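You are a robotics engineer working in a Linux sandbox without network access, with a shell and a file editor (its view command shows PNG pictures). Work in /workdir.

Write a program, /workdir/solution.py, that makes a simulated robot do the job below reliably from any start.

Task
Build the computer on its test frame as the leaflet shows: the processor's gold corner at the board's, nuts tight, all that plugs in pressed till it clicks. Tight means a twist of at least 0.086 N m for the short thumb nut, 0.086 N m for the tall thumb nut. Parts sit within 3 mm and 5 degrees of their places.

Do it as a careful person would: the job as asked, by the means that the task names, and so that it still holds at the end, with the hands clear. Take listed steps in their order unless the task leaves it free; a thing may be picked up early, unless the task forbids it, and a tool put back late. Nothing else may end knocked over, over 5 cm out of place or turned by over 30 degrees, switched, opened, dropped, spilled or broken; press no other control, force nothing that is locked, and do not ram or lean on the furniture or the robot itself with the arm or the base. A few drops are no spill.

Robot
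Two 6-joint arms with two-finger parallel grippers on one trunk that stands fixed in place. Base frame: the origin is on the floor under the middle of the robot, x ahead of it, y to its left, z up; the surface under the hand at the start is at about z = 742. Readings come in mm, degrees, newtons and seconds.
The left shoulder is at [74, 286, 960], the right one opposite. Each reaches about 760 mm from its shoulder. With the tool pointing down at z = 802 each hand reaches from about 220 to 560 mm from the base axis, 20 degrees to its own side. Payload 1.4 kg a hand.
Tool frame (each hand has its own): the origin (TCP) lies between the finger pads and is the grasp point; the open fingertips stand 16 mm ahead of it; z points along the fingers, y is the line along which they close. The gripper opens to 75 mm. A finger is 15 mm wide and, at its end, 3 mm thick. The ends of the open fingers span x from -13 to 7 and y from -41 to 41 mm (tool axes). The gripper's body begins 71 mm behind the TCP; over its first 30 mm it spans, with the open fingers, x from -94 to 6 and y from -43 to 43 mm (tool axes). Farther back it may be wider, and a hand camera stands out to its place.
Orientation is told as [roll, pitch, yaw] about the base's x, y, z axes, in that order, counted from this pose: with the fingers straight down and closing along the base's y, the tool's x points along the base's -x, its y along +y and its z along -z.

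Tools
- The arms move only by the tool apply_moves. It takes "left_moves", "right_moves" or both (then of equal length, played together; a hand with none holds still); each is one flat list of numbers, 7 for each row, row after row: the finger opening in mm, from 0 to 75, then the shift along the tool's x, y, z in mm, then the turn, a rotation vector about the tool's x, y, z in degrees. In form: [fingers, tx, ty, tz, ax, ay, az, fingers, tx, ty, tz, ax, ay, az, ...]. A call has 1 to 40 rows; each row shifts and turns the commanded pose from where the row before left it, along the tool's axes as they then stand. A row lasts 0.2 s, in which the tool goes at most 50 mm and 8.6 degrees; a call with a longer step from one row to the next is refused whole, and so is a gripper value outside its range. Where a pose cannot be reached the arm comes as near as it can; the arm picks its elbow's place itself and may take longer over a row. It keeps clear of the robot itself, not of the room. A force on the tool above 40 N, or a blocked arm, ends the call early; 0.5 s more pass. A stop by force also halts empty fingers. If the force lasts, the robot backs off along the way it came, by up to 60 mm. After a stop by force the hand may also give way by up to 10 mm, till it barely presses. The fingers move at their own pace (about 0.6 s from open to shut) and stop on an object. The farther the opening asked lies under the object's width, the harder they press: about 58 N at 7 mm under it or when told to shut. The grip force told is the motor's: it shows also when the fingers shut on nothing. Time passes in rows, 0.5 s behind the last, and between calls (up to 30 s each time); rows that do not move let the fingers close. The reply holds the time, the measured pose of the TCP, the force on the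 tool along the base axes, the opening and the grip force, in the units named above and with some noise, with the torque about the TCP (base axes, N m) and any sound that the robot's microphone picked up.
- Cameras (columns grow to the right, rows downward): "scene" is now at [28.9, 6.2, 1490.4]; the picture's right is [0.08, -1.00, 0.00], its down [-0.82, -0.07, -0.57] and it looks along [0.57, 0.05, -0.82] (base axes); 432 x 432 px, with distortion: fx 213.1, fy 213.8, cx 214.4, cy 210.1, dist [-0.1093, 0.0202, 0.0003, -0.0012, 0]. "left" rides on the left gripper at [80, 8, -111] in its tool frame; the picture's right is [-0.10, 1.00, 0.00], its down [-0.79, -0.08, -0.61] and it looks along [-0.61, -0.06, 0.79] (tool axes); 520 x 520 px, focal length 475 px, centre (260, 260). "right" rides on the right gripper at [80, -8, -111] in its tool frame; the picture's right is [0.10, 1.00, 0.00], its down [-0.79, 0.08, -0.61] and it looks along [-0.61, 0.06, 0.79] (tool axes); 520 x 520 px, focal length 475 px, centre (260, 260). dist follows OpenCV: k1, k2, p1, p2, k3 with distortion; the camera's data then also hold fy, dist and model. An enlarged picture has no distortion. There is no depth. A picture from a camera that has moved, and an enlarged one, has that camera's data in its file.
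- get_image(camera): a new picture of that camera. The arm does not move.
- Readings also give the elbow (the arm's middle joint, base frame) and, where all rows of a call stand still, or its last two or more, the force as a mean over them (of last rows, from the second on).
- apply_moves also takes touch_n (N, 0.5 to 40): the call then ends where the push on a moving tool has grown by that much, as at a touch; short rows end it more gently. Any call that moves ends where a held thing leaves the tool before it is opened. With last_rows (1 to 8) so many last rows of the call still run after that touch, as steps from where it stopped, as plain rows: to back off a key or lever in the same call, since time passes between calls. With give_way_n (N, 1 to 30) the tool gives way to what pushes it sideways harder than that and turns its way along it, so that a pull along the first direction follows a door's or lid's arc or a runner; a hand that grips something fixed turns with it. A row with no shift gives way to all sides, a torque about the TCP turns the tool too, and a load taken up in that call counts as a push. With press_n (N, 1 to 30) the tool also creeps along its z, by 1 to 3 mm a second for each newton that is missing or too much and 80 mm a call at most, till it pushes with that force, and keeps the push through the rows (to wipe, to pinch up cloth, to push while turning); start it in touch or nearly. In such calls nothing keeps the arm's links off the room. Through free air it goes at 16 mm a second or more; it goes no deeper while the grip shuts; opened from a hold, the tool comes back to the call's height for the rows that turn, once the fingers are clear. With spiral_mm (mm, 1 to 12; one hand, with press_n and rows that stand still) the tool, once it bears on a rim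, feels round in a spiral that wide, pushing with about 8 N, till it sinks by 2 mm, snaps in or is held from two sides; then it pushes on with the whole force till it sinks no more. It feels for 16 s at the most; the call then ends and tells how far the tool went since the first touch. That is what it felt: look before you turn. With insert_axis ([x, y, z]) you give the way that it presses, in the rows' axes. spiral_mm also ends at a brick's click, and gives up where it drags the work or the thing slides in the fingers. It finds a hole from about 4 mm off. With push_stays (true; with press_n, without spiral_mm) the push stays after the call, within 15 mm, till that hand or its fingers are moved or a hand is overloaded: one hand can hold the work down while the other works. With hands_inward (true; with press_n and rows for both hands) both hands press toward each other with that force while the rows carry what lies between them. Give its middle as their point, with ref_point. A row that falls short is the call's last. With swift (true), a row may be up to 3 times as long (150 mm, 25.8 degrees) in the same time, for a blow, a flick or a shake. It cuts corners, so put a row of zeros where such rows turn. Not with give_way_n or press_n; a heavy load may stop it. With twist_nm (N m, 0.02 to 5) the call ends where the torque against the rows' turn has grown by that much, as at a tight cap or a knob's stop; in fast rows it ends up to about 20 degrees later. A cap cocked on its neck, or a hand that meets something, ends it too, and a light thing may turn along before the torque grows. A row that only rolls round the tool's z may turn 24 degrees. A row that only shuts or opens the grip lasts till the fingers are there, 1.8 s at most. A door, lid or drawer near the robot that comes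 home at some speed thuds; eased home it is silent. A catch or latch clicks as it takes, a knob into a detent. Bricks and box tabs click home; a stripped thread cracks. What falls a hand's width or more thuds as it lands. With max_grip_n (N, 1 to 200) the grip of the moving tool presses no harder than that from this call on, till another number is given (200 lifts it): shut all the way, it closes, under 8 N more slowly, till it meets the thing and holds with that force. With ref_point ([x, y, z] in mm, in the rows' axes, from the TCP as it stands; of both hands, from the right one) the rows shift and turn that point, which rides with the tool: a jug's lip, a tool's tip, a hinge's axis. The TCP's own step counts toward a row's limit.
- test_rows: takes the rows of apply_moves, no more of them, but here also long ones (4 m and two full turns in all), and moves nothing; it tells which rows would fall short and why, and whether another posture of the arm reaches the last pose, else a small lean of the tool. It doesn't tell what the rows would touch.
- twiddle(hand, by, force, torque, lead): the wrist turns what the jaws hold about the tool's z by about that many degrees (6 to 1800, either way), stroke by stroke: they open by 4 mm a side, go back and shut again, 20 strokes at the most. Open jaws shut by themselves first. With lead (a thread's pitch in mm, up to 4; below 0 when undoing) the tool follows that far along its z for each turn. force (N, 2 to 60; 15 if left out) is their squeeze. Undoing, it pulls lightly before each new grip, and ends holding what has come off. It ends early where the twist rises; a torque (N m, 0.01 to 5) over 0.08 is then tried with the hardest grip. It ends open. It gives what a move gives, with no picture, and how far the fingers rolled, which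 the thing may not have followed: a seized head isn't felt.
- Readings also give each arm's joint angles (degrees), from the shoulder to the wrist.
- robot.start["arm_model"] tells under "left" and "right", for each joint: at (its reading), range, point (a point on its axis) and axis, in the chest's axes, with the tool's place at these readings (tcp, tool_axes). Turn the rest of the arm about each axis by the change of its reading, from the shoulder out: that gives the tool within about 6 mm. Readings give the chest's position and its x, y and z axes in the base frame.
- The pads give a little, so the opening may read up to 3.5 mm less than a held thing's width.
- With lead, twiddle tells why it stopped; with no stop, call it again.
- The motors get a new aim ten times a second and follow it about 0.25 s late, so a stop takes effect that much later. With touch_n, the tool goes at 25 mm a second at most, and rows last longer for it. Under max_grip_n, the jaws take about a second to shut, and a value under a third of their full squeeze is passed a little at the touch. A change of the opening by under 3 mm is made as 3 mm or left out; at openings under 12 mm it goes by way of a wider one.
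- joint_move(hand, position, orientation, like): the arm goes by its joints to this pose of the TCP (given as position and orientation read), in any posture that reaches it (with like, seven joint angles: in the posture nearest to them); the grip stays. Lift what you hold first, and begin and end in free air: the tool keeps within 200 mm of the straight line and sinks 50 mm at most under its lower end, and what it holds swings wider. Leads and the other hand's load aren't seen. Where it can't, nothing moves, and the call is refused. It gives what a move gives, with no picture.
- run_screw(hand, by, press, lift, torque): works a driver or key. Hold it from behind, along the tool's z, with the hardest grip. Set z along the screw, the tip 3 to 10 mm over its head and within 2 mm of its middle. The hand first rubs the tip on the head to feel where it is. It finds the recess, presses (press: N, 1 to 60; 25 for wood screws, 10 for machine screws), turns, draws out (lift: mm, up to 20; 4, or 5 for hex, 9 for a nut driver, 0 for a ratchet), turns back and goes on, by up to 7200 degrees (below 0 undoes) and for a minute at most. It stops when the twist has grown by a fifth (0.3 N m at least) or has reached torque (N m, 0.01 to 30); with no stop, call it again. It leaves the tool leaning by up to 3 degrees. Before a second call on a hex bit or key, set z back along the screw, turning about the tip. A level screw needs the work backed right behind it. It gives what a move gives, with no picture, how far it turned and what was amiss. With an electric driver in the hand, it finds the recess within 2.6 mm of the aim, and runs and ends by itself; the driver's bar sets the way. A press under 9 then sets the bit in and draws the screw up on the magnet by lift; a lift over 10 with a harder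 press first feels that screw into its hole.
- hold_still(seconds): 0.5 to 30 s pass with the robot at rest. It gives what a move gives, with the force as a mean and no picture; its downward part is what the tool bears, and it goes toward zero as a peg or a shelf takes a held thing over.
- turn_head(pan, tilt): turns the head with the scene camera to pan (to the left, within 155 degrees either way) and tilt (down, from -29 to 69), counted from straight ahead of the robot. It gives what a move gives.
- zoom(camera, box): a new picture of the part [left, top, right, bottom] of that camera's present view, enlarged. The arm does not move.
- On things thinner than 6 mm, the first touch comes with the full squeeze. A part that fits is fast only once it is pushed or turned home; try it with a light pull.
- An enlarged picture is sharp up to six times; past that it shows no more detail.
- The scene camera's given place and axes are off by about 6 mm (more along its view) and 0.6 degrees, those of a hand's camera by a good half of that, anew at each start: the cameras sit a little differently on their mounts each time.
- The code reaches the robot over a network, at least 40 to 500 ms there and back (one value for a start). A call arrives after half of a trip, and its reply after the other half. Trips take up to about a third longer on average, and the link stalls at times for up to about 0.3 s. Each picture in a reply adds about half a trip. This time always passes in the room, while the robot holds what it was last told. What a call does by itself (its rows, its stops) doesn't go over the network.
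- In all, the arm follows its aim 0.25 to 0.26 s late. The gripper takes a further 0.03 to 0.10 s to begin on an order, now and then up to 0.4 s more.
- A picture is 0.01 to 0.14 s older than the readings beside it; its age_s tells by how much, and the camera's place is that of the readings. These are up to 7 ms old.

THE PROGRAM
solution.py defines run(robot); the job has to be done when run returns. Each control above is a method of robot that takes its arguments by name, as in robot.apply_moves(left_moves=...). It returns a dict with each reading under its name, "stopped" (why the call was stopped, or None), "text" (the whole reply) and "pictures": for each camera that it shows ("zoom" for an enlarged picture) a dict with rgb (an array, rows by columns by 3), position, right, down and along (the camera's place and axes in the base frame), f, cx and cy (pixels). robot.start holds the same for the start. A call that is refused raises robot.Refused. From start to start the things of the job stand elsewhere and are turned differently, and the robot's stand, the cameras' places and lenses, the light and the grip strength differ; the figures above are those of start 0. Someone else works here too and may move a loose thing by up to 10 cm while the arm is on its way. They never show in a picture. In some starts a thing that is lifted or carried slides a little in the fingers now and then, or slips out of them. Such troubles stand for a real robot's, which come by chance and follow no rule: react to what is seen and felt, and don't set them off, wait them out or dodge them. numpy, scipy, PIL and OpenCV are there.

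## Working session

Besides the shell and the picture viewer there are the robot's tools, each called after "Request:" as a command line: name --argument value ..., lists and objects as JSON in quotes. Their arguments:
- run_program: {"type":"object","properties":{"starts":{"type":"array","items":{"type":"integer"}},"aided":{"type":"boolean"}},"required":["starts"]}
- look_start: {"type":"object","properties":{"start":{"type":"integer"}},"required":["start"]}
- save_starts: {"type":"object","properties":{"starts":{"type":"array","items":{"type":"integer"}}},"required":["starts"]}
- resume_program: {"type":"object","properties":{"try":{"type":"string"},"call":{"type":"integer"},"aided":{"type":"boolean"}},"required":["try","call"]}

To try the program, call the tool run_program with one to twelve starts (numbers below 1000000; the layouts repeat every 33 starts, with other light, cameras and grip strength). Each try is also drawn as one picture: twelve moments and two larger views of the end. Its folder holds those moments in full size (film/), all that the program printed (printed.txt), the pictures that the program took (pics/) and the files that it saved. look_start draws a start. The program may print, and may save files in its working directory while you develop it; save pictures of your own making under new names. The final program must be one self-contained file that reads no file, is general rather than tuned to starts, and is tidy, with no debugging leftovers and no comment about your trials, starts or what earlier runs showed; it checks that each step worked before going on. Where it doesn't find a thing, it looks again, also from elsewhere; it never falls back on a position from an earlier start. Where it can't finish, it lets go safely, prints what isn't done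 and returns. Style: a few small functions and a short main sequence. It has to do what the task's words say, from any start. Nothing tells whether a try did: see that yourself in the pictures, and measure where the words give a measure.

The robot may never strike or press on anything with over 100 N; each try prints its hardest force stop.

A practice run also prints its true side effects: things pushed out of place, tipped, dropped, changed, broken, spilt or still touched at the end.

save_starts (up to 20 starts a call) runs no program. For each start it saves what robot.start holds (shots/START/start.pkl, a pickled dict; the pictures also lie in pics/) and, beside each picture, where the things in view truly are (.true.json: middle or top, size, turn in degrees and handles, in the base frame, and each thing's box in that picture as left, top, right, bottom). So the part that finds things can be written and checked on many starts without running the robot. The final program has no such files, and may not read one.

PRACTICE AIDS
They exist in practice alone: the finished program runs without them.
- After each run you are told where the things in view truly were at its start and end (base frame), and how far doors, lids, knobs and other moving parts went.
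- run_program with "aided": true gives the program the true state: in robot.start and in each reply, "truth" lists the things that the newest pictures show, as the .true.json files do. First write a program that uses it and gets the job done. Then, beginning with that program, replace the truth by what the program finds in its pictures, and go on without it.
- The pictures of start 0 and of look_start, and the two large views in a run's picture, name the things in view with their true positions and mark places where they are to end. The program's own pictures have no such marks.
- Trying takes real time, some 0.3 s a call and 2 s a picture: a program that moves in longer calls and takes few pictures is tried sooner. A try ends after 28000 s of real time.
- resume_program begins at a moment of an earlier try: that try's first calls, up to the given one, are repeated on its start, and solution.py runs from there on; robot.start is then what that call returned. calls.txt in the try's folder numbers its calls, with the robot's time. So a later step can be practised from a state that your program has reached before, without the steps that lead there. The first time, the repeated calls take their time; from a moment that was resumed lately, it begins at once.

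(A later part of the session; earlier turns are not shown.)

```bash
cd /workdir; cat src/80_skills.py
```

```text
# ---------------------------------------------------------------- looking closely

def outlooks(arm, points, heights, distances, pitches):
    """Tool poses in which the arm's camera faces some points: the poses, their costs, the camera's offsets and the lines of sight."""
    targets = [shift(*-apply(shift(80, 0, -111) @ turn(y=-27), distance * Z)) for distance in distances]
    poses = np.array([shift(*points.mean(0)) @ turn(z=yaw) @ turn(x=sway) @ turn(y=pitch) @ OVER @ target
                      for yaw in range(0, 360, 15) for sway in (-30, 0, 30) for pitch in pitches for target in targets])
    cost = reach_cost(arm, shift(z=-20) @ poses, heights, [75])
    cost += np.random.default_rng(arm.bench.attempt).random(len(cost)) * min(arm.bench.attempt, 3)
    poses, cost = poses[np.isfinite(cost)], cost[np.isfinite(cost)]
    eyes = (poses @ arm.camera.local)[:, :3, 3]
    lines, blocked = heights.sight(points, eyes)
    return poses, cost + 4 * blocked, eyes - points.mean(0), lines


def viewpoints(bench, point, count, distance):
    """An arm and tool poses from which its camera sees a point, from well different sides."""
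    heights, found = bench.heights(*bench.arms), []
    for arm in bench.arms:
        poses, cost, eyes, _ = outlooks(arm, (point + 4 * Z)[None], heights, (distance, distance + 65), (-40, -20, 0, 20))
        if len(poses):
            cost, total, chosen = cost + norm(eyes, axis=1) / 60 + 3 * (.7 - unit(eyes)[:, 2]).clip(0), 0, []
            for _ in range(count):
                total, chosen = total + cost.min(), chosen + [poses[cost.argmin()]]
                cost = cost + 12 * (unit(eyes) @ unit(eyes[cost.argmin()]) - .4).clip(0)
            found.append((total, arm, chosen))
    return min(found, key=lambda f: f[0], default=(0, None, []))[1:]


def look_from(arm, pose):
    arm.opening = 75
    arm.travel(pose)
    return arm.bench.look(arm)


def post_watcher(bench, part, pose):
    """Sends the free hand to where it sees a held part at this pose from the side. Gives the arms that can then see it."""
    arm, other, tool, points = part.holder(), part.holder().other(), pose @ inv(part.local), apply(pose, part.kind.dots)
    points = points[np.argsort(points[:, 2])[np.linspace(0, len(points) // 2, 10).astype(int)]]
    poses, cost, eyes, lines = outlooks(other, points, bench.heights(part, *bench.arms), (300, 380, 465), (-45, -30, -15, 0))
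    hidden = np.any([distance_to(solids, apply(inv(at), lines)) < 2 for solids, at in gripper(tool, arm.gap)], (0, 3))
    cost += 4 * hidden.mean(1) + norm(eyes, axis=1) / 200 + 4 * (unit(eyes) @ unit((tool @ arm.camera.local)[:3, 3] - points.mean(0))) ** 2
    order = np.argsort(cost)
    for k in order[apart((arm.shoulder, tool), (other.shoulder, poses[order])) > 190][:40]:
        way = np.array([other.pose_at(joints) for joints in other.route(poses[k])[::-3]])
        if apart((arm.shoulder, tool), (other.shoulder, way)).min() > 190 and clearance(tool[None], 75, way, 75, 7).min() > 45:
            note('  watcher', cost[k], eyes[k])
            look_from(other, poses[k])
            return other, arm
    return arm,


def inspect(bench, part):
    """Looks at a stray part from two sides and finds anew how it lies, there or nearby. Tells whether it is found."""
    for _ in range(3):
        middle, size, wide, close = part.middle(), part.kind.size, [], []
        arm, poses = viewpoints(bench, middle, 2, max(190, 1.65 * size + 60))
        for pose in poses:
            arm.other().park()
            wide.append(look_from(arm, pose))
            close.append(bench.picture(arm, middle + (size / 2 + 18) * np.r_[np.eye(3), -np.eye(3)]))
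        if close and spot(bench, part, close, middle, 18 + size / 6):
            part.turn_round(close, 0)
            if bench.world.observe(close[-1], arm.camera, part) != 0:
                part.stray = False
                return True
        if not (wide and spot(bench, part, wide, middle, 115)):
            break
    return False


def find(bench, part):
    """Makes sure where a stray part is: about where it was, else wherever the head or a hand sees it."""
    last, (x, y, z) = part.middle(), bench.table.place()
    if part.solids and bench.attempt % 3 < 2 and inspect(bench, part):
        return
    part.solids = None
    survey(bench)
    if part.solids and inspect(bench, part):
        return
    for point in sorted(grid(x + 60, x + MAT_DEPTH, y - MAT_WIDTH + 70, y, 170, z), key=lambda point: norm(point - last)):
        arm, poses = viewpoints(bench, point, 1, 330)
        for pose in poses:
            arm.other().park()
            part.solids = None
            if spot(bench, part, [look_from(arm, pose)], point, 115) and inspect(bench, part):
                return
    part.solids = None
    raise Trouble(f'the {part.name} is not in sight')


# ---------------------------------------------------------------- taking parts, passing them on and setting them down

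def close_on(bench, part, hold):
    """Shuts the fingers on a part, which from then on moves with the hand."""
    arm = hold.arm
    arm.grip(0)
    if not max(hold.width - 3.6, 1) < arm.gap < hold.width + 1.5:
        part.stray = not part.holder()
        raise Trouble(f'the fingers missed the {part.name}')
    part.hand_to(arm)
    part.loosen((.3, 2, .3, 3, 1, 3), arm.pose(), arm.place())
    bench.world.impose(part, arm, arm.pose() @ inv(hold.tool), (50, .15, 50, .4, 50, .4), arm.pose() @ shift(z=8))
    arm.load = part


def take(bench, part, hold):
    """Picks a part up."""
    arm = hold.arm

    def grasp(height):
        tool = part.pose() @ hold.tool
        return shift(*height * (Z - tool[2, 1] * tool[:3, 1])) @ tool

    arm.other().park()
    arm.opening = opening_for(hold.width)
    tips = np.concatenate(hand_dots(arm.opening)[:2])
    above = 3 - bench.heights(*bench.arms).headroom(grasp(0)[None], tips, 6)[0].clip(max=0)
    arm.travel(grasp(above + 25))
    bench.look(arm)
    view = bench.examine(arm, part)
    if not view or part.turn_round([view], .3):
        part.stray = True
        raise Trouble(f'the {part.name} is not as it was')
    arm.glide(grasp(above))
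    bench.examine(arm, part)
    arm.reach(grasp(above), 2.5)
    arm.glide(grasp(-.7))
    bench.examine(arm, part)
    arm.reach(grasp(-.7), 1.5)
    if bench.heights(part, *bench.arms).headroom(grasp(0)[None], tips, 0)[0] < 2:
        arm.land([arm.pose()], 1.5, arm.tip())
    note('  grasp off', step_to(grasp(0), arm.pose()))
    close_on(bench, part, hold)
    arm.lift(45)


def pass_on(bench, part, hold, meeting):
    """Passes a part from the hand that holds it to the other."""
    giver, taker = part.holder(), hold.arm
    taker.park()
    giver.travel(meeting @ inv(part.local))
    bench.examine(giver, part)
    taker.opening = opening_for(hold.width)
    taker.travel(part.pose() @ hold.tool @ shift(z=-100))
    try:
        for back in (45, 22, 0):
            taker.glide(part.pose() @ hold.tool @ shift(z=-back))
            bench.examine(taker, part)
            bench.examine(giver, part)
        taker.reach(part.pose() @ hold.tool, 1.5)
        note('  pass off', step_to(part.pose() @ hold.tool, taker.pose()))
        close_on(bench, part, hold)
    finally:
        free = giver if taker.load else taker
        free.release()
        free.glide(free.pose() @ shift(z=-100))
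        free.park()


def fetch(bench, part, way):
    if not part.holder():
        take(bench, part, way.holds[0])
    if way.meeting is not None:
        pass_on(bench, part, way.holds[1], way.meeting)


def let_go(bench, part, parent):
    """Opens the hand without a push on the part, which stays on the parent, and draws the hand up."""
    arm = part.holder()
    part.hand_to(parent)
    part.loosen((.7, .7, .7, 1.5, 1.5, 1.5))
    arm.load = None
    arm.push(arm.pose(), -Z, part.place())
    arm.release()
    arm.lift(50)


def set_down(bench, part, pose):
    arm = part.holder()
    arm.other().park()
    arm.travel(shift(z=25) @ pose @ inv(part.local))
    bench.look(arm)
    bench.examine(arm, part)
    arm.glide(shift(z=6) @ pose @ inv(part.local))
    arm.land([shift(z=-1) @ pose @ inv(part.local)], 2, part.middle())
    part.stray = True
    let_go(bench, part, None)


def put_aside(bench, part, kept_free=()):
    """Takes a part to a free place, not under any of these poses of the frame."""
    if part.stray:
        find(bench, part)
    part.level()
    way = Planner(bench, part).to_rest(kept_free)
    fetch(bench, part, way)
    set_down(bench, part, way.goal)


def bring(bench, part, parent, seat):
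    """Gets a part into a hand that can take it to its seat. Gives the seat, turned as suits that hand."""
    for _ in range(4):
        if part.stray:
            find(bench, part)
        part.level()
        goal = parent.pose() @ seat
        way = Planner(bench, part, goal).to_seat()
        note('way', [(h.arm.side, h.width, h.tool[:3, 3], round(180 - tilt_of(part.pose() @ h.tool))) for h in way.holds], way.cost, way.goal[:3, 3])
        fetch(bench, part, way)
        if norm(way.goal[:3, 3] - goal[:3, 3]) < 1:
            return seat @ inv(goal) @ way.goal
        set_down(bench, part, way.goal)
    raise Trouble(f'the {part.name} does not come to hand')


# ---------------------------------------------------------------- drawing the frame within reach

def draw_frame(bench, move):
    """Draws the frame over the mat with both hands, pulling the harder the more it lags."""
    frame, pair = bench.frame, handles(bench, move)
    note('handles', move, [(h.width, h.tool[:3, 3], round(180 - tilt_of(h.tool))) for h in pair])
    bench.arms[1].park()
    for arm, tool, width in pair:
        arm.opening = opening_for(width + 2)
        for go, height in ((arm.travel, 45), (arm.glide, 20)):
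            go(shift(z=height) @ frame.pose() @ tool)
            bench.look(arm)
        arm.reach(frame.pose() @ tool, 2)
    for arm in bench.arms:
        arm.grip(0)
    if not all(width - 4.5 < arm.gap < width + 2 for arm, _, width in pair):
        raise Trouble('the fingers missed the frame')
    starts, before, pulls = [arm.pose() for arm in bench.arms], np.array([arm.tip() for arm in bench.arms]), [6 * unit(move)] * 2
    for share in np.r_[np.linspace(0, 1, int(norm(move) / 20) + 2)[1:], 1, 1]:
        aims = [arm.joints_at(shift(*share * move) @ start) + arm.bias + lead(arm.side, arm.joints, pull, arm.tip())
                for arm, start, pull in zip(bench.arms, starts, pulls)]
        bench.play({arm: np.linspace(arm.aim, aim, 5)[1:] for arm, aim in zip(bench.arms, aims)})
        after = np.array([arm.tip() for arm in bench.arms])
        lags = (before + share * move - after) * [1, 1, 0]
        pulls = (pulls + .05 * lags).clip(-13, 13)
        if share == 1 and norm(lags, axis=1).max() < 5:
            break
    note('  lag', *lags, *pulls)
    angle = np.degrees(np.arcsin(np.cross(unit(before[1] - before[0]), unit(after[1] - after[0]))[2]))
    frame.local = about(before.mean(0), np.r_[(after - before).mean(0)[:2], 0, 0, 0, angle]) @ frame.local
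    frame.loosen((3, 3, .2, .05, .05, 1.5))
    for arm in bench.arms:
        arm.push(arm.pose(), 0 * Z, arm.tip())
        arm.release()
    for arm in bench.arms:
        arm.lift(60)
        bench.look(arm)


def bring_frame_near(bench):
    """Clears the frame's way and draws it nearer, as long as that helps."""
    for _ in range(3):
        move = best_move(bench)
        if not move.any() or bench.attempt > 3:
            return
        for part in bench.parts:
            if part.holder() or part.solids and not part.parent and swept(bench, part, move[None])[0]:
                put_aside(bench, part, [shift(*share * move) @ bench.frame.pose() for share in (.25, .5, .75, 1)])
        draw_frame(bench, move)
```

```bash
cd /workdir; cat src/85_fit.py src/90_main.py exp/r3.py exp/build.py
```

```text
# ---------------------------------------------------------------- fitting parts

def offset(part, parent, seat):
    """How far a part is beside its seat, and how far the points of its underside are above their places there."""
    pose = inv(parent.pose()) @ part.pose()
    return (pose - seat)[:2, 3], (apply(pose, part.kind.sole) - apply(seat, part.kind.sole))[:, 2]


def sits(part, parent, seat):
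    """Whether a part that does not plug in has gone down over its posts or into its socket."""
    beside, above = offset(part, parent, seat)
    return norm(beside) < (1.2 if part.kind in NUTS else 2.5) and above.max() < part.kind.entry - (.5 if part.kind in NUTS else 1)


def press(bench, part, parent, seat):
    """Presses a held part down harder and harder until it clicks or goes astray."""
    arm, clicks, start = part.holder(), bench.clicks, part.place()
    goal = shift(z=-offset(part, parent, seat)[1].mean()) @ arm.pose()
    for force in range(6, 32, 5):
        able = arm.push(goal, -force * Z, start)
        note('  pressed', force, part.place() - start, arm.force)
        if bench.clicks > clicks or not able or norm((part.place() - start)[:2]) > 3 + force / 10:
            break
    if bench.clicks == clicks:
        arm.push(arm.pose(), -Z, start)
        part.unsettle()


def insert(bench, part, parent, seat):
    """Dips a held part into its seat until it goes in, and presses it home if it plugs in. Gives the arms that watch."""
    arm, entry, clicks, aside = part.holder(), part.kind.entry, bench.clicks, np.zeros(2)

    def tool(height):
        return parent.pose() @ shift(*aside, entry + height) @ seat @ inv(part.local)

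    def watch():
        views = [bench.examine(watcher, part, parent, seat) for watcher in watchers]
        note('  off', step_to(seat, inv(parent.pose()) @ part.pose()))
        return [view for view in views if view]

    arm.other().park()
    arm.travel(tool(20))
    bench.look(arm)
    watchers = post_watcher(bench, part, tool(4) @ part.local)
    if part.turn_round(watch(), .3):
        raise Trouble(f'the {part.name} is the wrong way round')
    for attempt in range(6):
        if attempt % 3 == 0:
            arm.glide(tool(5))
            watch()
            arm.reach(tool(3), 2.5)
        arm.land([tool(3), tool(3), tool(-1.5)], 3, part.place())
        note('  pecked', step_to(seat, inv(parent.pose()) @ part.pose()), aside)
        part.loosen((.2, .1, .3, .2, .7, .2), arm.pose(), arm.place())
        parent.loosen((.2, .2, 0, 0, 0, .05))
        watch()
        beside, above = offset(part, parent, seat)
        if part.kind.clicks and bench.clicks == clicks and norm(beside) < 2.5 and above.mean() < entry + (.7 if norm(beside) < 1.3 else -1.5):
            press(bench, part, parent, seat)
            if bench.clicks == clicks:
                watch()
        if bench.clicks > clicks if part.kind.clicks else sits(part, parent, seat):
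            return watchers
        aside = (aside - .6 * beside + apply(turn(z=137.5 * (attempt + 6 * bench.attempt)), (.3 + .1 * attempt) * X)[:2]).clip(-2.5, 2.5)
    raise Trouble(f'the {part.name} did not go into its seat')


def fit_part(bench, part, parent, seat):
    """Puts a part on its seat and makes sure that it is there."""
    if part.stray:
        find(bench, part)
    if part.kind.clicks or part.holder() or not sits(part, parent, seat):
        seat = bring(bench, part, parent, seat)
        watchers = insert(bench, part, parent, seat)
        if part.kind.clicks:
            part.fitted = True
        let_go(bench, part, parent)
        if not part.kind.clicks:
            views = [view for watcher in watchers if (view := bench.examine(watcher, part, parent, seat))]
            note('  seated', step_to(seat, part.local))
            if not views or not sits(part, parent, seat) or part.turn_round(views, .3):
                part.stray = True
                raise Trouble(f'the {part.name} does not sit')
    part.fitted = True


def strokes_for(bench, part, pose):
    """An arm, its opening and its tool's poses, against the nut's seat, through the best stroke that turns the nut clockwise."""
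    heights, head, found = bench.heights(part, *bench.arms), shift(z=part.kind.points[:, 2].max() - 2.5), []
    for arm, pitch, opening in itertools.product(bench.arms, (-14, 0, -25), (30, 24)):
        tools = np.array([head @ turn(z=-a) @ turn(y=pitch) @ OVER @ shift(z=4 - TIP) for a in np.arange(0, 360, 7.2)])
        cost = reach_cost(arm, pose @ tools, heights, [opening]) + abs(pitch + 14) / 50 + (30 - opening) / 10
        for count, first in itertools.product(range(7, 32, 2), range(len(tools))):
            chosen = (first + np.arange(count)) % len(tools)
            found.append((cost[chosen].max() + 60 / count, arm, opening, tools[chosen]))
    cost, *best = min(found, key=lambda f: f[0])
    note('  tighten', cost, best[0].side, best[1], len(best[2]), 180 - tilt_of(best[2][0]))
    if not np.isfinite(cost):
        raise Trouble(f'no hand can turn the {part.name}')
    return best


def stroke(part, arm, opening, poses, test):
    """Turns a nut through one stroke and goes back. With test, tells whether it resisted a twist above the one asked for."""
    def turn_through(way, **options):
        return arm.follow(arm.led(way) + lead(arm.side, way, -2 * Z, part.place()), **options)

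    arm.reach(poses[0], 2)
    arm.grip(0, 45)
    if not 12 < arm.gap < 18:
        part.fitted, part.stray = False, True
        raise Trouble(f'the fingers missed the {part.name}')
    way = arm.joints_at(poses)
    resisted = test and bool(turn_through(way[1:4], expected='torque grew', twist_nm=.1)['stopped'])
    way = way[:9:2] if resisted else way[::2]
    turn_through(way[1 + test:], swift=True)
    note('  stroke', test, resisted, step_to(arm.pose_at(way[-1]), arm.pose()), arm.gap)
    arm.opening = opening
    arm.move(way[::-1], [arm.aim], swift=True, max_grip_n=200)
    return resisted


def tighten(bench, part, parent, seat):
    """Turns a nut down on its post until it is so tight that the fingers slip on it and it twice resists the test."""
    arm, opening, tools = strokes_for(bench, part, parent.pose() @ seat)
    arm.other().park()
    arm.opening, resisted = opening, 0
    for go, height in ((arm.travel, 30), (arm.glide, 16)):
        go(shift(z=height) @ parent.pose() @ seat @ tools[0])
        bench.look(arm)
    for count, turned in enumerate(np.arange(0, 6000, 7.2 * (len(tools) - 1))):
        if count % 4 == 3:
            bench.look(arm)
        resisted = resisted + 1 if stroke(part, arm, opening, parent.pose() @ seat @ tools, bool(turned > 1700)) else 0
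        if resisted == 2:
            return arm.lift(40)
    part.fitted, part.stray = False, True
    raise Trouble(f'the {part.name} does not get tight')


# ---------------------------------------------------------------- the job

TRIES = 8


def mount(bench, part, parent, seat):
    """One step of the leaflet."""
    if not part.fitted:
        fit_part(bench, part, parent, seat)
    part.settle(parent, seat, (.5, .5, .2, .05, .05, .25))
    if part.kind in NUTS:
        tighten(bench, part, parent, seat)


def recover(bench):
    """After some trouble, gets both hands clear, with what they still hold, and looks over the table."""
    for arm in bench.arms:
        if not arm.load:
            arm.release()
    for arm in bench.arms:
        if arm.place()[2] < 900 or arm.adrift:
            arm.lift(40)
    if bench.attempt % 3 == 0 or not any(arm.load for arm in bench.arms):
        survey(bench)


def persist(action, bench, *arguments):
    """Does something, and tries again after any trouble."""
    for bench.attempt in range(TRIES):
        try:
            if bench.attempt:
                recover(bench)
            return action(bench, *arguments)
        except Exception as trouble:
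            note('TROUBLE', trouble if isinstance(trouble, Trouble) else traceback.format_exc()[-600:].replace('\n', ' '))
            if bench.attempt == TRIES - 1:
                raise


def stand_down(bench):
    """Sets down what a hand still holds and takes both hands away."""
    for arm in bench.arms:
        if arm.load:
            put_aside(bench, arm.load)
    for arm in bench.arms:
        arm.park()


def run(robot):
    bench, steps = Bench(robot), list(STEPS)
    try:
        bench.face_table()
        persist(survey, bench)
        persist(bring_frame_near, bench)
        while steps:
            kind, on_board, seat = steps[0]
            part = next(part for part in bench.parts if part.kind is kind and not part.fitted)
            persist(mount, bench, part, bench.board if on_board else bench.frame, seat)
            steps.pop(0)
    except Exception as trouble:
        print(f'Stopped: {trouble}. Not fitted:', ', '.join(kind.name for kind, _, _ in steps))
            recover(bench)
        persist(stand_down, bench)
TRIES=5
def run(robot):
    try:
        if STATE: bench=restore_state(robot,STATE); first=int(TAG)
        else:
            bench=Bench(robot); bench.face_table(); persist(survey,bench); save_state(bench,'s'); first=0
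            persist(bring_frame_near,bench)
        for i,(kind,on_board,seat) in list(enumerate(STEPS))[first:globals().get('LAST',99)]:
            note('STEP',i,kind.name); save_state(bench,str(i))
            part=next(p for p in bench.parts if p.kind is kind and not p.fitted)
            try: persist(mount,bench,part,bench.board if on_board else bench.frame,seat)
            except Exception as e:
                note('FAILED',i,e); print(i,str(e)[:70])
                if i==0: break
                with contextlib.suppress(Exception): recover(bench); stand_down(bench)
                for arm in bench.arms:
                    if arm.load: arm.load.put(None,arm.load.pose(),(1,)*6); arm.load.solids=None; arm.release()
                part.fitted=True
            finish()
        persist(stand_down,bench); note('STEP',20,'end')
    except Exception:
        print(traceback.format_exc()[-400:])
    finish()
# build.py script.py [run tag]  -> solution.py (dev build; with a saved state embedded for resume)
import sys,glob,base64,zlib,pickle
s=''.join(open(f).read() for f in sorted(glob.glob('/workdir/src/[0-9]*.py')))
if len(sys.argv)>1:
    s+=open('/workdir/exp/dev.py').read()+'\nSTATE=None\n'
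    if len(sys.argv)>2:
        raw=open(f'/workdir/runs/{sys.argv[2]}/state_{sys.argv[3]}.pkl','rb').read(); print('resume at call',pickle.loads(raw)['calls'])
        s+='STATE=pickle.loads(zlib.decompress(base64.b64decode(%r))); TAG=%r\n'%(base64.b64encode(zlib.compress(raw)).decode(),sys.argv[3])
    s+=open(sys.argv[1]).read()
compile(s,'solution.py','exec'); open('/workdir/solution.py','w').write(s)
```

```bash
cd /workdir; cat src/30_vision.py src/55_search.py
```

```text
# ---------------------------------------------------------------- seeing: shapes fitted to the edges in pictures

class View:
    """A picture with its camera's pose."""

    def __init__(self, picture, pose=None):
        u, _, v = np.linalg.svd(np.stack([picture[k] for k in ('right', 'down', 'along')], 1))
        self.told = shift(*picture['position'])
        self.told[:3, :3] = u @ v
        self.pose = self.told if pose is None else pose
        self.f, self.centre = picture['f'], np.array([picture['cx'], picture['cy']]) + PIXEL
        self.rgb = cv2.GaussianBlur(np.float32(picture['rgb']), (0, 0), .7)
        self.size = np.array(self.rgb.shape[1::-1])

    def project(self, points):
        p = (points - self.pose[:3, 3]) @ self.pose[:3, :3]
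        return self.centre + self.f * p[..., :2] / np.maximum(p[..., 2:], 1.), p[..., 2]

    def rays(self, pixels):
        flat = (np.asarray(pixels) - self.centre) / self.f
        return np.concatenate([flat, np.ones_like(flat[..., :1])], -1) @ self.pose[:3, :3].T

    def on_level(self, pixels, z):
        rays = self.rays(pixels)
        return self.pose[:3, 3] + rays * (z - self.pose[2, 3]) / rays[..., 2:]

    def shows(self, pixels, margin=2):
        return ((pixels > margin) & (pixels < self.size - 1 - margin)).all(-1)


PIXEL = -.5


def read_at(image, pixels):
    return cv2.remap(image, np.float32(pixels), None, cv2.INTER_LINEAR, borderMode=cv2.BORDER_REPLICATE)


def cast(view, scene, pixels):
    """Depth, number of the body and colour that the scene, a list of (solids, pose), shows at these pixels."""
    rays = view.rays(pixels)
    nearness, owner, colour = np.zeros(len(rays)), np.full(len(rays), -1), np.zeros((len(rays), 3))
    for number, (solids, pose) in enumerate(scene):
        eye, local = apply(inv(pose), view.pose[:3, 3]), rays @ pose[:3, :3]
        corners, depth = view.project(apply(pose, [solid.box for solid in solids]))
        low, high, cut = corners.min(1), corners.max(1), depth.min(1) <= 1
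        overlaps = ((low <= pixels.max(0)) & (high >= pixels.min(0))).all(1)
        for k in np.flatnonzero((depth.max(1) > 1) & (cut | overlaps)):
            solid, (u, v) = solids[k], pixels.T
            chosen = np.flatnonzero(cut[k] | (u >= low[k, 0]) & (u <= high[k, 0]) & (v >= low[k, 1]) & (v <= high[k, 1]))
            side = solid.planes[:, :3] @ eye + solid.planes[:, 3] + 1e-9
            if not len(chosen) or side.max() < 0:
                continue
            w = -(solid.planes[:, :3] / side[:, None]) @ local[chosen].T
            front = w[side > 0]
            hit = front.min(0) > np.maximum(w[side < 0].max(0), nearness[chosen])
            up = (solid.planes[side > 0, :3] @ pose[2, :3])[front[:, hit].argmin(0)]
            chosen = chosen[hit]
            nearness[chosen], owner[chosen] = front[:, hit].min(0), number
            colour[chosen] = solid.colour * (.7 + .3 * up[:, None])
    return 1 / np.maximum(nearness, 1e-5), owner, colour


def outline(view, bodies, others=(), spacing=5.):
    """Points on the bodies' visible edges, with each edge's normal in the picture and the colours on both sides."""
    ends, who = [], []
    for number, (solids, pose) in enumerate(bodies):
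        eye = apply(inv(pose), view.pose[:3, 3])
        for solid in solids:
            edge = solid.points[solid.edges]
            front = (solid.faces * (eye - edge[:, :1])).sum(2) > 0
            sharp = (solid.faces[:, 0] * solid.faces[:, 1]).sum(1) < .7
            keep = (front[:, 0] != front[:, 1]) | (front[:, 0] & sharp)
            ends.append(apply(pose, edge[keep]))
            who += [number] * keep.sum()
    ends, who = np.concatenate(ends), np.array(who)
    depth = np.maximum(view.project(ends)[1].mean(1), 60)
    count = np.cumsum(norm(ends[:, 1] - ends[:, 0], axis=1) * view.f / depth / spacing)
    marks = np.arange(.5, count[-1])
    index = np.searchsorted(count, marks)
    part = 1 - (count[index] - marks) / np.diff(count, prepend=0)[index]
    along = ends[index, 1] - ends[index, 0]
    points = ends[index, 0] + part[:, None] * along
    pixels, depth = view.project(points)
    tangent = view.project(points + .1 * unit(along))[0] - pixels
    keep = view.shows(pixels) & (depth > 20) & (norm(tangent, axis=1) > .03 * view.f / np.maximum(depth, 20))
    if not keep.any():
        return np.zeros((0, 3)), np.zeros((0, 2)), np.zeros((2, 0, 3)), np.zeros(0, bool)
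    points, pixels, depth, who = points[keep], pixels[keep], depth[keep], who[index][keep]
    normals = unit(tangent[keep])[:, ::-1] * [1, -1]
    far, owner, colour = (v.reshape(2, len(points), *v.shape[1:]) for v in cast(
        view, list(bodies) + list(others), np.concatenate([pixels - 1.2 * normals, pixels + 1.2 * normals])))
    slack = 1 + 6 * depth / view.f
    hidden = (far < depth - 3 * slack).any(0) | ((owner != who) & (owner >= 0) & (far < depth - slack)).any(0)
    keep = ~hidden & ((owner == who) & (abs(far - depth) < 3 * slack)).any(0) & (norm(colour[1] - colour[0], axis=1) > 8)
    known = (owner >= 0).all(0)
    return points[keep], normals[keep], colour[:, keep], known[keep]


def edge_evidence(view, pixels, normals, colours, known, reach):
    """Along each normal, the offsets of the picture's edges and how well each suits the expected colours."""
    offsets = np.arange(-reach - 2., reach + 3)
    strip = read_at(view.rgb, pixels[:, None] + offsets[:, None] * normals[:, None])
    change = (strip[:, 2:] - strip[:, :-2]) / (12 + (strip[:, 2:] + strip[:, :-2]).mean(2, keepdims=True) * .06)
    expected = unit(colours[1] - colours[0])[:, None]
    size, fitting = norm(change, axis=2), (change * expected).sum(2)
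    strength = np.where(known[:, None], np.maximum(.7 * fitting + .3 * size, .25 * size), size)
    before, here, after = strength[:, :-2], strength[:, 1:-1], strength[:, 2:]
    peak = (here > before) & (here >= after)
    fine = .5 * (after - before) / np.maximum(2 * here - before - after, 1e-6)
    return offsets[2:-2] + peak * fine, peak * here ** 2 / (here ** 2 + .5)


def slopes(view, points, normals, pivot):
    """How far each edge moves in the picture per mm of shift and per degree of turn about the pivot."""
    pixels, depth = view.project(points)
    push = np.c_[view.f * normals, -((pixels - view.centre) * normals).sum(1)] / depth[:, None] @ view.pose[:3, :3].T
    return np.c_[push, np.radians(np.cross(points - pivot, push))]


def fit(view, bodies, others, pivot, spread, reaches, start, spacing):
    """The motion about the pivot that lays the bodies on their edges, its information matrix and each edge's support.

    The spread is the covariance of that motion beforehand."""
    prior = inv(spread)
    total, information, support = np.zeros(6) if start is None else start, prior, np.zeros(0)
    for reach in reaches:
        motion = about(pivot, total)
        points, normals, colours, known = outline(view, [(s, motion @ p) for s, p in bodies], others, spacing)
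        if len(points) < 5:
            return total, prior, np.zeros(0)
        slope = slopes(view, points, normals, pivot + total[:3])
        offsets, quality = edge_evidence(view, view.project(points)[0], normals, colours, known, reach)
        step, rows = np.zeros(6), np.arange(len(points))
        for width in np.geomspace(reach * .7, max(1., reach / 5), 8):
            weight = quality / (1 + ((offsets - (slope @ step)[:, None]) / width) ** 2) ** 2
            best = weight.argmax(1)
            support = weight[rows, best]
            weighted = slope.T * support / (width ** 2 * max(2, len(rows) / 100))
            information = weighted @ slope + prior
            step = np.linalg.solve(information, weighted @ offsets[rows, best] - prior @ total)
        total = np.r_[total[:3] + step[:3], turn_of(turn(*step[3:]) @ turn(*total[3:]))]
    return total, information, support


def orientation_field(view, blur):
    """Per pixel, the doubled angle of the edge there as a vector that is the longer the clearer the edge."""
    gx, gy = (cv2.Sobel(view.rgb, cv2.CV_32F, *d) / (48 + .24 * view.rgb.mean(2, keepdims=True)) for d in ((1, 0), (0, 1)))
    xx, yy, xy = (gx * gx).sum(2), (gy * gy).sum(2), (gx * gy).sum(2)
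    return cv2.GaussianBlur(np.dstack([xx - yy, 2 * xy]) / (xx + yy + 1)[..., None], (0, 0), blur)


def colour_match(seen, expected):
    """From 0 to 1, how well colours agree when light and shade are allowed for."""
    seen, expected = np.log(seen + 25), np.log(expected + 25)
    gap = seen - expected
    level = gap.mean(-1)
    return np.exp(-((gap - level[..., None]) ** 2).sum(-1) / .12 - level ** 2 / .5)


def slide(field, pixels, weights, reach):
    """The mean of weights times field over the pixels, for every shift of them by up to reach."""
    padded = np.pad(field, ((reach, reach), (reach, reach), (0, 0)))
    total = np.zeros((2 * reach + 1, 2 * reach + 1), np.float32)
    for (u, v), w in zip(np.rint(pixels).astype(int), np.float32(weights)):
        total += padded[v:v + 2 * reach + 1, u:u + 2 * reach + 1] @ w
    return total / max(len(pixels), 1)


def candidates(view, points, normals, pivot, spread, reach, count):
    """The likeliest motions about the pivot, from sliding and turning these edges over the picture."""
    field, found = orientation_field(view, 2.), []
    slope = np.concatenate([slopes(view, points, np.tile(d, (len(points), 1)), pivot) for d in np.eye(2)])
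    gain = np.linalg.solve(slope.T @ slope / len(slope) + inv(spread), slope.T / len(slope))
    pixels = view.project(points)[0]
    notch = np.degrees(6 / max(norm(pixels - pixels.mean(0), axis=1).mean(), 30))
    turns = int(min(2.5 * spread[5, 5] ** .5, 180) / notch + .5)
    for yaw in notch * np.arange(-turns, turns + 1):
        motion = about(points.mean(0), np.r_[0, 0, 0, 0, 0, yaw])
        pixels = view.project(apply(motion, points))[0]
        seen = view.shows(pixels)
        x, y = (normals[seen] @ turn(z=-yaw * view.pose[2, 2])[:2, :2]).T
        score = slide(field, pixels[seen], np.c_[x * x - y * y, 2 * x * y], reach)
        for v, u in np.argwhere((score == cv2.dilate(score, np.ones((9, 9)))) & (score > max(.6 * score.max(), 0))):
            step = gain @ np.repeat([u - reach, v - reach], len(points)) + np.r_[apply(motion, pivot) - pivot, 0, 0, yaw]
            found.append((score[v, u] * (1 - .3 * np.hypot(u - reach, v - reach) ** 2 / reach ** 2), step))
    return [step for _, step in sorted(found, key=lambda f: -f[0])[:count]]


def locate(view, bodies, others, pivot, spread):
    """Like fit, with a search first where the bodies may be more than a few pixels from where they are expected."""
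    points, normals, _, _ = outline(view, bodies, others)
    if len(points) < 6:
        return np.zeros(6), inv(spread), np.zeros(0)
    every = slice(None, None, 1 + len(points) // 250)
    slope = slopes(view, points[every], normals[every], pivot)
    reach = int(min(2.8 * np.percentile((slope @ spread * slope).sum(1), 90) ** .5, 110))
    starts = [None] + (candidates(view, points[every], normals[every], pivot, spread, reach, 3) if reach > 8 else [])
    spacing = np.clip(len(points) / 30, 2.5, 7)
    tries = [fit(view, bodies, others, pivot, spread, (8, 5), start, spacing) for start in starts]
    best = max(tries, key=lambda t: t[2].sum() / max(len(t[2]), 3.5 * len(points) / spacing) - .003 * t[0] @ inv(spread) @ t[0])
    return fit(view, bodies, others, pivot, spread, (4, 3), best[0], min(spacing, 4))


# ---------------------------------------------------------------- searching for things whose place is not known

def mosaic(pictures, pose):
    """One view made of enlarged pictures of one camera."""
    views = [View(picture, np.eye(4)) for picture in pictures]
    corners = np.concatenate([view.rays([(0, 0), view.size - 1])[:, :2] for view in views]) * views[0].f
    low, high = corners.min(0), corners.max(0)
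    grid = np.stack(np.meshgrid(*map(np.arange, low, high)), -1) / views[0].f
    rgb = np.zeros((*grid.shape[:2], 3), np.uint8)
    for view, picture in zip(views, pictures):
        pixels = view.centre + view.f * grid
        rgb[view.shows(pixels, 0)] = read_at(picture['rgb'], pixels)[view.shows(pixels, 0)]
    return View({**pictures[0], 'rgb': rgb, 'cx': -low[0] - PIXEL, 'cy': -low[1] - PIXEL}, pose)


def find_mat(view):
    """The pose of the mat's front left corner."""
    points = np.stack(np.meshgrid(np.arange(100, 800, 2.), np.arange(-800, 800, 2.), TABLE_TOP, indexing='ij'), -1)[:, :, 0]
    red, green, blue = np.moveaxis(read_at(view.rgb, view.project(points)[0]), 2, 0)
    mask = cv2.morphologyEx(np.uint8((blue > 1.35 * red + 5) & (green > 1.2 * red)), cv2.MORPH_OPEN, np.ones((2, 2)))
    front = np.flatnonzero(mask.sum(1) > 60)[0]
    filled = mask[front:front + MAT_DEPTH // 2].sum(0) > 12
    right = np.convolve(2. * filled - 1 + filled, np.ones(MAT_WIDTH // 2), 'valid').argmax()
    return shift(points[front, 0, 0], points[0, right, 1] + MAT_WIDTH, TABLE_TOP)


class Looks:
    """A shape as points on its surface, with their normals, weights and colours, and points on its edges."""

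    def __init__(self, solids, folds=1):
        random, faces, seams = np.random.default_rng(0), [], []
        for solid in solids:
            hull = ConvexHull(solid.points)
            corners, ends = solid.points[hull.simplices], solid.points[solid.edges]
            area = np.cumsum(norm(np.cross(corners[:, 1] - corners[:, 0], corners[:, 2] - corners[:, 0]), axis=1) / 2)
            count = int(area[-1] ** .5 * min(2.5, 8 / len(solids) + .3)) + 1
            face = np.searchsorted(area, (np.arange(count) + .5) / count * area[-1])
            points = (random.dirichlet(np.ones(3), count)[..., None] * corners[face]).sum(1)
            faces.append(np.c_[points, hull.equations[face, :3], np.tile([area[-1] / count, *solid.colour], (count, 1))])
            seams.append(np.c_[ends[:, 0], ends[:, 1] - ends[:, 0], solid.faces[:, 0], solid.faces[:, 1]])
        faces, seams = np.concatenate(faces), np.concatenate(seams)
        faces = random.permutation(faces[distance_to(solids, faces[:, :3] + .03 * faces[:, 3:6]) > 0])
        length = np.cumsum(norm(seams[:, 3:6], axis=1))
        seams = seams[np.searchsorted(length, np.linspace(0, length[-1], 400, endpoint=False))]
        seams[:, :3] += seams[:, 3:6] * (np.arange(400)[:, None] * .618 % 1)
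        self.seams = np.float32(random.permutation(seams[distance_to(solids, seams[:, :3] + .05 * (seams[:, 6:9] + seams[:, 9:])) > 0])[:240])
        self.colours, self.which = np.unique(faces[:, 7:], axis=0, return_inverse=True)
        weights = faces[:, 6] / np.bincount(self.which, faces[:, 6])[self.which] ** .6
        self.points, self.normals = np.float32(faces[:, :3]), np.float32(faces[:, 3:6] * weights[:, None])
        self.solids, self.folds, self.size = solids, folds, norm(np.ptp(self.points, axis=0))
        self.middle = np.r_[0, 0, self.points[:, 2].mean()] if folds > 1 else self.points.mean(0)


class Evidence:
    """Tells how much better than the known scene a shape in some pose explains the colours and the edges in a view."""

    def __init__(self, view, scene):
        self.view, self.scene, self.maps = view, scene, {}
        pixels = np.stack(np.meshgrid(*(np.arange(0., n, 2) for n in view.size)), -1)
        self.depth, owner, colour = (v.reshape(*pixels.shape[:2], *v.shape[1:]) for v in cast(view, scene, pixels.reshape(-1, 2)))
        seen, self.mm = view.rgb[::2, ::2], view.f / np.median(self.depth[owner >= 0]) / 2
        light = (colour.sum(2) > 300) & (colour[..., 2] > 150) & (seen.sum(2) > 0)
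        self.seen = seen * np.clip(np.median(colour[light].sum(1) / seen[light].sum(1)), .7, 1.7) if light.sum() > 99 else seen
        points = view.pose[:3, 3] + view.rays(pixels) * self.depth[..., None]
        shade = Heights([body for body in scene if body[0] not in (PALM, *FINGERS)]).at(points, 6) > points[..., 2] + 3
        match = np.maximum(colour_match(self.seen, colour), shade * colour_match(self.seen, colour * .35))
        self.explained = np.where(seen.sum(2) == 0, 1, np.where(owner < 0, .5, match))
        known = cv2.morphologyEx(np.float32(colour), cv2.MORPH_GRADIENT, np.ones((3, 3))).max(2) > 15
        self.edges = orientation_field(view, 1.)[::2, ::2] * np.float32(1 - .8 * known)[..., None]
        stripes = (norm(cv2.GaussianBlur(self.edges, (0, 0), max(2 * self.mm, 3)), axis=2) / .35) ** 4
        self.edges, self.explained = self.edges / (1 + stripes[..., None]), self.explained / (1 + stripes)
        self.seen += (cv2.GaussianBlur(self.seen, (0, 0), 1.2 * self.mm) - self.seen) * (stripes / (1 + stripes))[..., None]

    def colours(self, looks):
        """For each colour of a shape, how well it suits each pixel: in itself and against the known scene, taken together."""
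        if looks not in self.maps:
            self.maps[looks] = np.float32([colour_match(self.seen, colour * .9) - .7 * self.explained for colour in looks.colours])
        return self.maps[looks]

    def cells(self, local):
        """For points in the camera's axes, their cells in the maps and whether they are in sight."""
        u, v = ((self.view.centre[k] + self.view.f * local[k] / np.maximum(local[2], 1)) / 2 + .5 for k in (0, 1))
        inside = (u >= 0) & (v >= 0) & (u < self.depth.shape[1]) & (v < self.depth.shape[0])
        cells = np.int32(v * inside) * self.depth.shape[1] + np.int32(u * inside)
        return cells, inside & (local[2] < self.depth.ravel()[cells] + 4)

    def suggests(self, looks, points):
        """How much unexplained colour of the shape, and how many unexplained edges, there are round each point."""
        cells, seen = self.cells(apply(inv(self.view.pose), points + 8 * Z).T)
        odd = (self.colours(looks).max(0) - .3 * self.explained).clip(0) + norm(self.edges, axis=2)
        return seen * cv2.blur(odd, (int(looks.size / 3 * self.mm) + 1,) * 2).ravel()[cells]

    def score(self, looks, poses, blur, share=1.):
        """For each pose, sums for the colours and for the edges, blurred by so many mm, and their weights."""
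        poses = np.float32(inv(self.view.pose) @ poses)
        turns, places = poses[:, :3, :3].transpose(1, 0, 2), poses[:, :3, 3].T[..., None]
        eyes, count, seams = -(turns * places).sum(0), int(len(looks.points) * share), looks.seams[:int(len(looks.seams) * share)]

        def facing(points, normals):
            return eyes @ normals.T - (points * normals).sum(1)

        cells, seen = self.cells(turns @ looks.points[:count].T + places)
        weight = facing(looks.points[:count], looks.normals[:count]).clip(0) / norm(eyes, axis=1, keepdims=True)
        gain = self.colours(looks).reshape(len(looks.colours), -1)[looks.which[:count], cells]
        sums = [(gain * weight * seen).sum(1), (weight * (.4 + .6 * seen)).sum(1)]
        if blur not in self.maps:
            width = max(blur * self.mm, .5)
            self.maps[blur] = cv2.GaussianBlur(self.edges, (0, 0), width).reshape(-1, 2).T * np.float32(np.hypot(1, width))
        (x, y, z), (dx, dy, dz) = local, _ = turns @ seams[:, :3].T + places, turns @ seams[:, 3:6].T
        (cells, seen), a, b = self.cells(local), y * dz - z * dy, z * dx - x * dz
        first, second = facing(seams[:, :3], seams[:, 6:9]) > 0, facing(seams[:, :3], seams[:, 9:]) > 0
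        weight = (first != second) + np.float32(.5) * (first & ((seams[:, 6:9] * seams[:, 9:]).sum(1) < .7) & second)
        gain = ((self.maps[blur][0][cells] * (a * a - b * b) + self.maps[blur][1][cells] * 2 * a * b) / (a * a + b * b + 1e-3)).clip(-.3, .7)
        return np.array(sums + [(gain * weight * seen).sum(1), (weight * (.4 + .6 * seen)).sum(1)])


def rate(evidence, looks, poses, blur, share=1.):
    """For each pose, how well the colours and how well the edges speak for it in all the views."""
    sums = np.hstack([sum(e.score(looks, poses[k:k + 1000], blur, share) for e in evidence) for k in range(0, len(poses), 1000)])
    return sums[0] / (sums[1].mean() + 1e-6) + sums[2] / (sums[3] + 1e-6)


def jitter(random, poses, pivot, doubt):
    """The poses, each shifted and turned at random about a point of the shape."""
    steps, places = random.normal(size=(len(poses), 6)) * doubt, poses[:, :3, :3] @ pivot + poses[:, :3, 3]
    moved = poses.copy()
    moved[:, :3, :3] = Rotation.from_rotvec(steps[:, 3:], degrees=True).as_matrix() @ poses[:, :3, :3]
    moved[:, :3, 3] = places + steps[:, :3] - moved[:, :3, :3] @ pivot
    return moved


def distinct(poses, scores, looks, gap, count):
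    """The best poses, no two of which are alike, and not all in one neighbourhood."""
    poses, scores, chosen = poses[np.argsort(-scores)[:3000]], -np.sort(-scores)[:3000], []
    marks = poses[:, :3, :3] @ (looks.middle + looks.size / 4 * np.r_[[Z, -Z]]).T + poses[:, :3, 3:]
    while len(chosen) < count and scores.max() > -np.inf:
        k = scores.argmax()
        chosen.append(poses[k])
        spin = abs(np.angle((poses[:, :3, 0] @ poses[k, :3, :2] @ [1, 1j]) ** looks.folds)) / looks.folds
        away = norm(marks - marks[k], axis=1).max(1)
        scores = np.where(np.maximum(away, spin * looks.size / 3) > gap, scores - 2 / count * (away < 2 * looks.size), -np.inf)
    return np.array(chosen)


def seek(evidence, looks, poses, doubt, unlikely, known=(), tries=6):
    """Improves the best of many poses by trial, then fits them and the known ones to the edges. Gives the best merit and its pose.

    unlikely gives a penalty for each of some poses."""
    random, found = np.random.default_rng(0), []
    for level, (fine, count) in enumerate(((1, 150), (.6, 60), (.35, 25), (.2, tries))):
        scores = rate(evidence, looks, poses, fine * looks.size / 30, 1 if level else .35) - unlikely(poses)
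        best = distinct(poses, scores, looks, looks.size / 12 + doubt[0] * (count == tries), count)
        poses = np.r_[best, jitter(random, np.repeat(best, 3000 // count, 0), looks.middle, fine * np.array(doubt))]
    for pose in [*known, *best]:
        spread, supports, sums = np.diag(np.square(doubt)) / 4, [], 0
        for e in evidence:
            pivot = apply(pose, looks.middle)
            motion, information, support = locate(e.view, [(looks.solids, pose)], e.scene, pivot, spread)
            pose, spread = about(pivot, motion) @ pose, inv(information) + np.diag([2] * 3 + [.1] * 3)
            supports, sums = supports + list(support), sums + e.score(looks, pose[None], looks.size / 100)[:, 0]
        merit = (sums[::2] / np.maximum(sums[1::2], 1e-6)).sum() - unlikely(pose[None])[0]
        found.append((merit * sum(supports) / (len(supports) + 5), pose))
    return max(found, key=lambda f: f[0])


def favour(view, scene, solids, pose, other):
    """How much better the colours in a view suit a shape in the other pose, at each pixel where the two poses differ."""
    corners = view.project(apply(pose, np.concatenate([solid.box for solid in solids])))[0].clip(0, view.size - 1)
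    pixels = np.stack(np.meshgrid(*np.linspace(corners.min(0), corners.max(0), 40).T), -1)
    (_, owner, first), (_, _, second) = (cast(view, [(solids, p), *scene], pixels.reshape(-1, 2)) for p in (pose, other))
    seen, differ = read_at(view.rgb, pixels).reshape(-1, 3), (owner == 0) & (norm(first - second, axis=1) > 80)
    return list((colour_match(seen, second) - colour_match(seen, first))[differ])


def grid(x0, x1, y0, y1, step, z=0.):
    return np.stack(np.meshgrid(np.arange(x0, x1, step), np.arange(y0, y1, step), z), -1).reshape(-1, 3)
```

```bash
cd /workdir; cat exp/dev.py; cat exp/tr.sh; python exp/sum.py 022_start1 022_start3 022_start5 022_start11
```

```text
# ================= development shim (not part of the final program)
import pickle, time, traceback, base64, zlib, io, sys
np.set_printoptions(precision=1, suppress=True, linewidth=250)
class DEV: calls=0; seen=[]; trace=open('trace.txt','w'); now=0; truth={}; bench=None
def note(*a):
    print('%d t%.0f'%(DEV.calls,DEV.now),*[round(x,2) if isinstance(x,float) else x for x in a],file=DEV.trace,flush=True)
_call=Bench.call
def _logged(self,name,**k):
    DEV.calls+=1; r=_call(self,name,**k); DEV.now=r.get('time_s',DEV.now)
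    if 'left_position' in r:
        extra=[l for l in r['text'].split('\n') if l and not l.startswith(('time_s','left_','right_','chest','head'))]
        arms=[a for a in self.arms if a.side+'_moves' in k or k.get('hand')==a.side]
        note('   .',name[:5],*['%s n%d p%s F%s g%.1f d%s'%(a.side[0],len(k.get(a.side+'_moves',[]))//7,a.place(),a.force,a.gap,a.aim-a.joints) if 0 else '%s n%d p%s F%s g%.1f'%(a.side[0],len(k.get(a.side+'_moves',[]))//7,a.place(),a.force,a.gap) for a in arms],*extra)
    for t in r.get('truth') or []: DEV.truth.setdefault(t['name'],[]).append((DEV.calls,t))
    return r
Bench.call=_logged
_picture=Bench.picture
def _pic(self,*a,**k):
    v=_picture(self,*a,**k); v.call=DEV.calls; return v
Bench.picture=_pic
_observe=World.observe
def _obs(self,view,camera,thing,*a,**k):
    things=[thing]
    before=inv(camera.pose())@things[0].pose(); t=time.time(); s=_observe(self,view,camera,thing,*a,**k)
    after=inv(camera.pose())@things[0].pose(); step=step_to(camera.pose()@before,camera.pose()@after)
    note('   ~',getattr(view,'call',0),things[0].name,s if s is None else round(float(s),2),step,'%.1fs'%(time.time()-t))
    DEV.seen.append(dict(call=getattr(view,'call',0),name=things[0].name,support=s,camera=camera.pose(),poses=[(t.name,t.pose()) for t in self.things if t.solids],hands=[(t.pose(),t.gap) for t in self.things if isinstance(t,Hand)],pose=things[0].pose()))
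    return s
World.observe=_obs
def save_state(bench,tag):
    th=bench.world.things; ix={id(t):i for i,t in enumerate(th)}
    st=dict(calls=DEV.calls,doubt=bench.world.doubt,lenses={n:{k:v for k,v in l.items() if k!='rgb'} for n,l in bench.lenses.items()},
        things=[{k:(('T',ix[id(v)]) if isinstance(v,Thing) else v) for k,v in vars(t).items() if k not in('world','bench','kind','solids','states')}|{'has':bool(t.solids)} for t in th],
        extra={k:v for k,v in vars(bench).items() if isinstance(v,(int,float,str,bool))})
    pickle.dump(st,open('state_%s.pkl'%tag,'wb')); note('STATE',tag)
def restore_state(robot,st):
    robot.start.setdefault('pictures',{}); bench=Bench(robot); th=bench.world.things; bench.lenses=st['lenses']; bench.world.doubt=st['doubt'].copy(); DEV.calls=st['calls']; vars(bench).update(st['extra'])
    shapes={'table':TABLE,'frame':FRAME,'left tray':LEFT_TRAY,'right tray':RIGHT_TRAY,'chest':CHEST}
    for t,d in zip(th,st['things']):
        for k,v in d.items():
            if k=='has': t.solids=(t.kind.solids if isinstance(t,Part) else shapes[t.name]) if v else None
            else: setattr(t,k,th[v[1]] if isinstance(v,tuple) and v[0]=='T' else v)
    return bench
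def finish():
    pickle.dump(dict(seen=DEV.seen,truth=DEV.truth),open('seen.pkl','wb'))
# tr.sh run [from] [to] [level]   level 0: notes only, 1: + moves, 2: + fits
awk -v a=${2:-0} -v b=${3:-99999} -v l=${4:-0} '$1>=a && $1<=b { if ($3=="~" && l<2 && !($0 ~ / 0\.0 \[/ && l==1)) next; if ($3=="." && l<1 && $0 !~ /stop|ound|reach|twid/) next; print }' /workdir/runs/$1/trace.txt | sed -e "s/ [a-z]* joints allow[^]]*]//g; s/\[ */[/g; s/  */ /g; s/\. / /g; s/\.\]/]/g; s/ \]/]/g; s/-0 /0 /g; s/ apply//; s/np\.[a-z]*64//g" | cut -c1-${W:-200}
022_start1 start | 0:main@41 l. | 1:sn@74 llr. | 2:sn@199 lr... | 3:proc@310 l. | 4:beep@340 lr...<snap> | 5:wire@399 l.<snap> | 6:coin@427 l.<snap> | 7:memo@456 r.<snap> | 8:memo@488 r.<snap> | 9:finn@517 r. | 10:tn@550 lr... | 11:tn@660 l. | 12:cool@747 r.<snap> | 13:grap@783 r..<snap> | 14:powe@824 r...... NOGO@912 r...... NOGO@988 rl...... NOGO@1106 l...... NOGO@1197 ll...... NOGO@1308 | 15:soli@1320 r..<snap> | 16:soli@1351 r.<snap> | 17:boot@1378 llr.<snap> | 18:aeri@1450 r.<snap> | 19:aeri@1480 r...<snap> | 20:end@1523 

022_start3 start the cooler fan is not as it wa@27 the cooler fan is not as it wa@54 the cooler fan is not as it wa@92 the cooler fan is not as it wa@123 | 0:main@139 lr the main board is not as it wa@168 r the main board is not as it wa@193 r the main board is not as it wa@231 r the main board is not as it wa@257 r the main board is not as it wa@282 | 20:end@283 

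022_start5 start | 0:main@71 l.. | 1:sn@107 lr... | 2:sn@217 lr MISS@233 ll. | 3:proc@367 l...... NOGO@409 l...... NOGO@444 ll... | 4:beep@507 rl the beeper is the wrong way ro@546 lr the beeper is the wrong way ro@580 rl..<snap> | 5:wire@643 l.<snap> | 6:coin@671 l.<snap> | 7:memo@699 r.<snap> | 8:memo@731 r.<snap> | 9:finn@762 r. | 10:tn@795 lr SLIP@833 lr.. | 11:tn@932 lr. | 12:cool@1040 r.<snap> | 13:grap@1074 r.<snap> | 14:powe@1105 r...... NOGO@1199 r...... NOGO@1284 rr...... NOGO@1401 r...... NOGO@1494 rr...... NOGO@1606 | 15:soli@1618 r.<snapstopssofar:1,thehardestat53N> | 16:soli@1645 r.<snapstopssofar:1,thehardestat53N> | 17:boot@1675 r.<snapstopssofar:1,thehardestat53N> | 18:aeri@1708 r..<snapstopssofar:1,thehardestat53N> | 19:aeri@1741 r.<snapstopssofar:1,thehardestat53N> | 20:end@1777 

022_start11 start MISS@54 MISS@88 MISS@120 MISS@152 | 0:main@170 l the main board is not as it wa@173 NW@220 l the main board is not as it wa@266 NW@284 l the main board is not as it wa@327 | 20:end@328 
```

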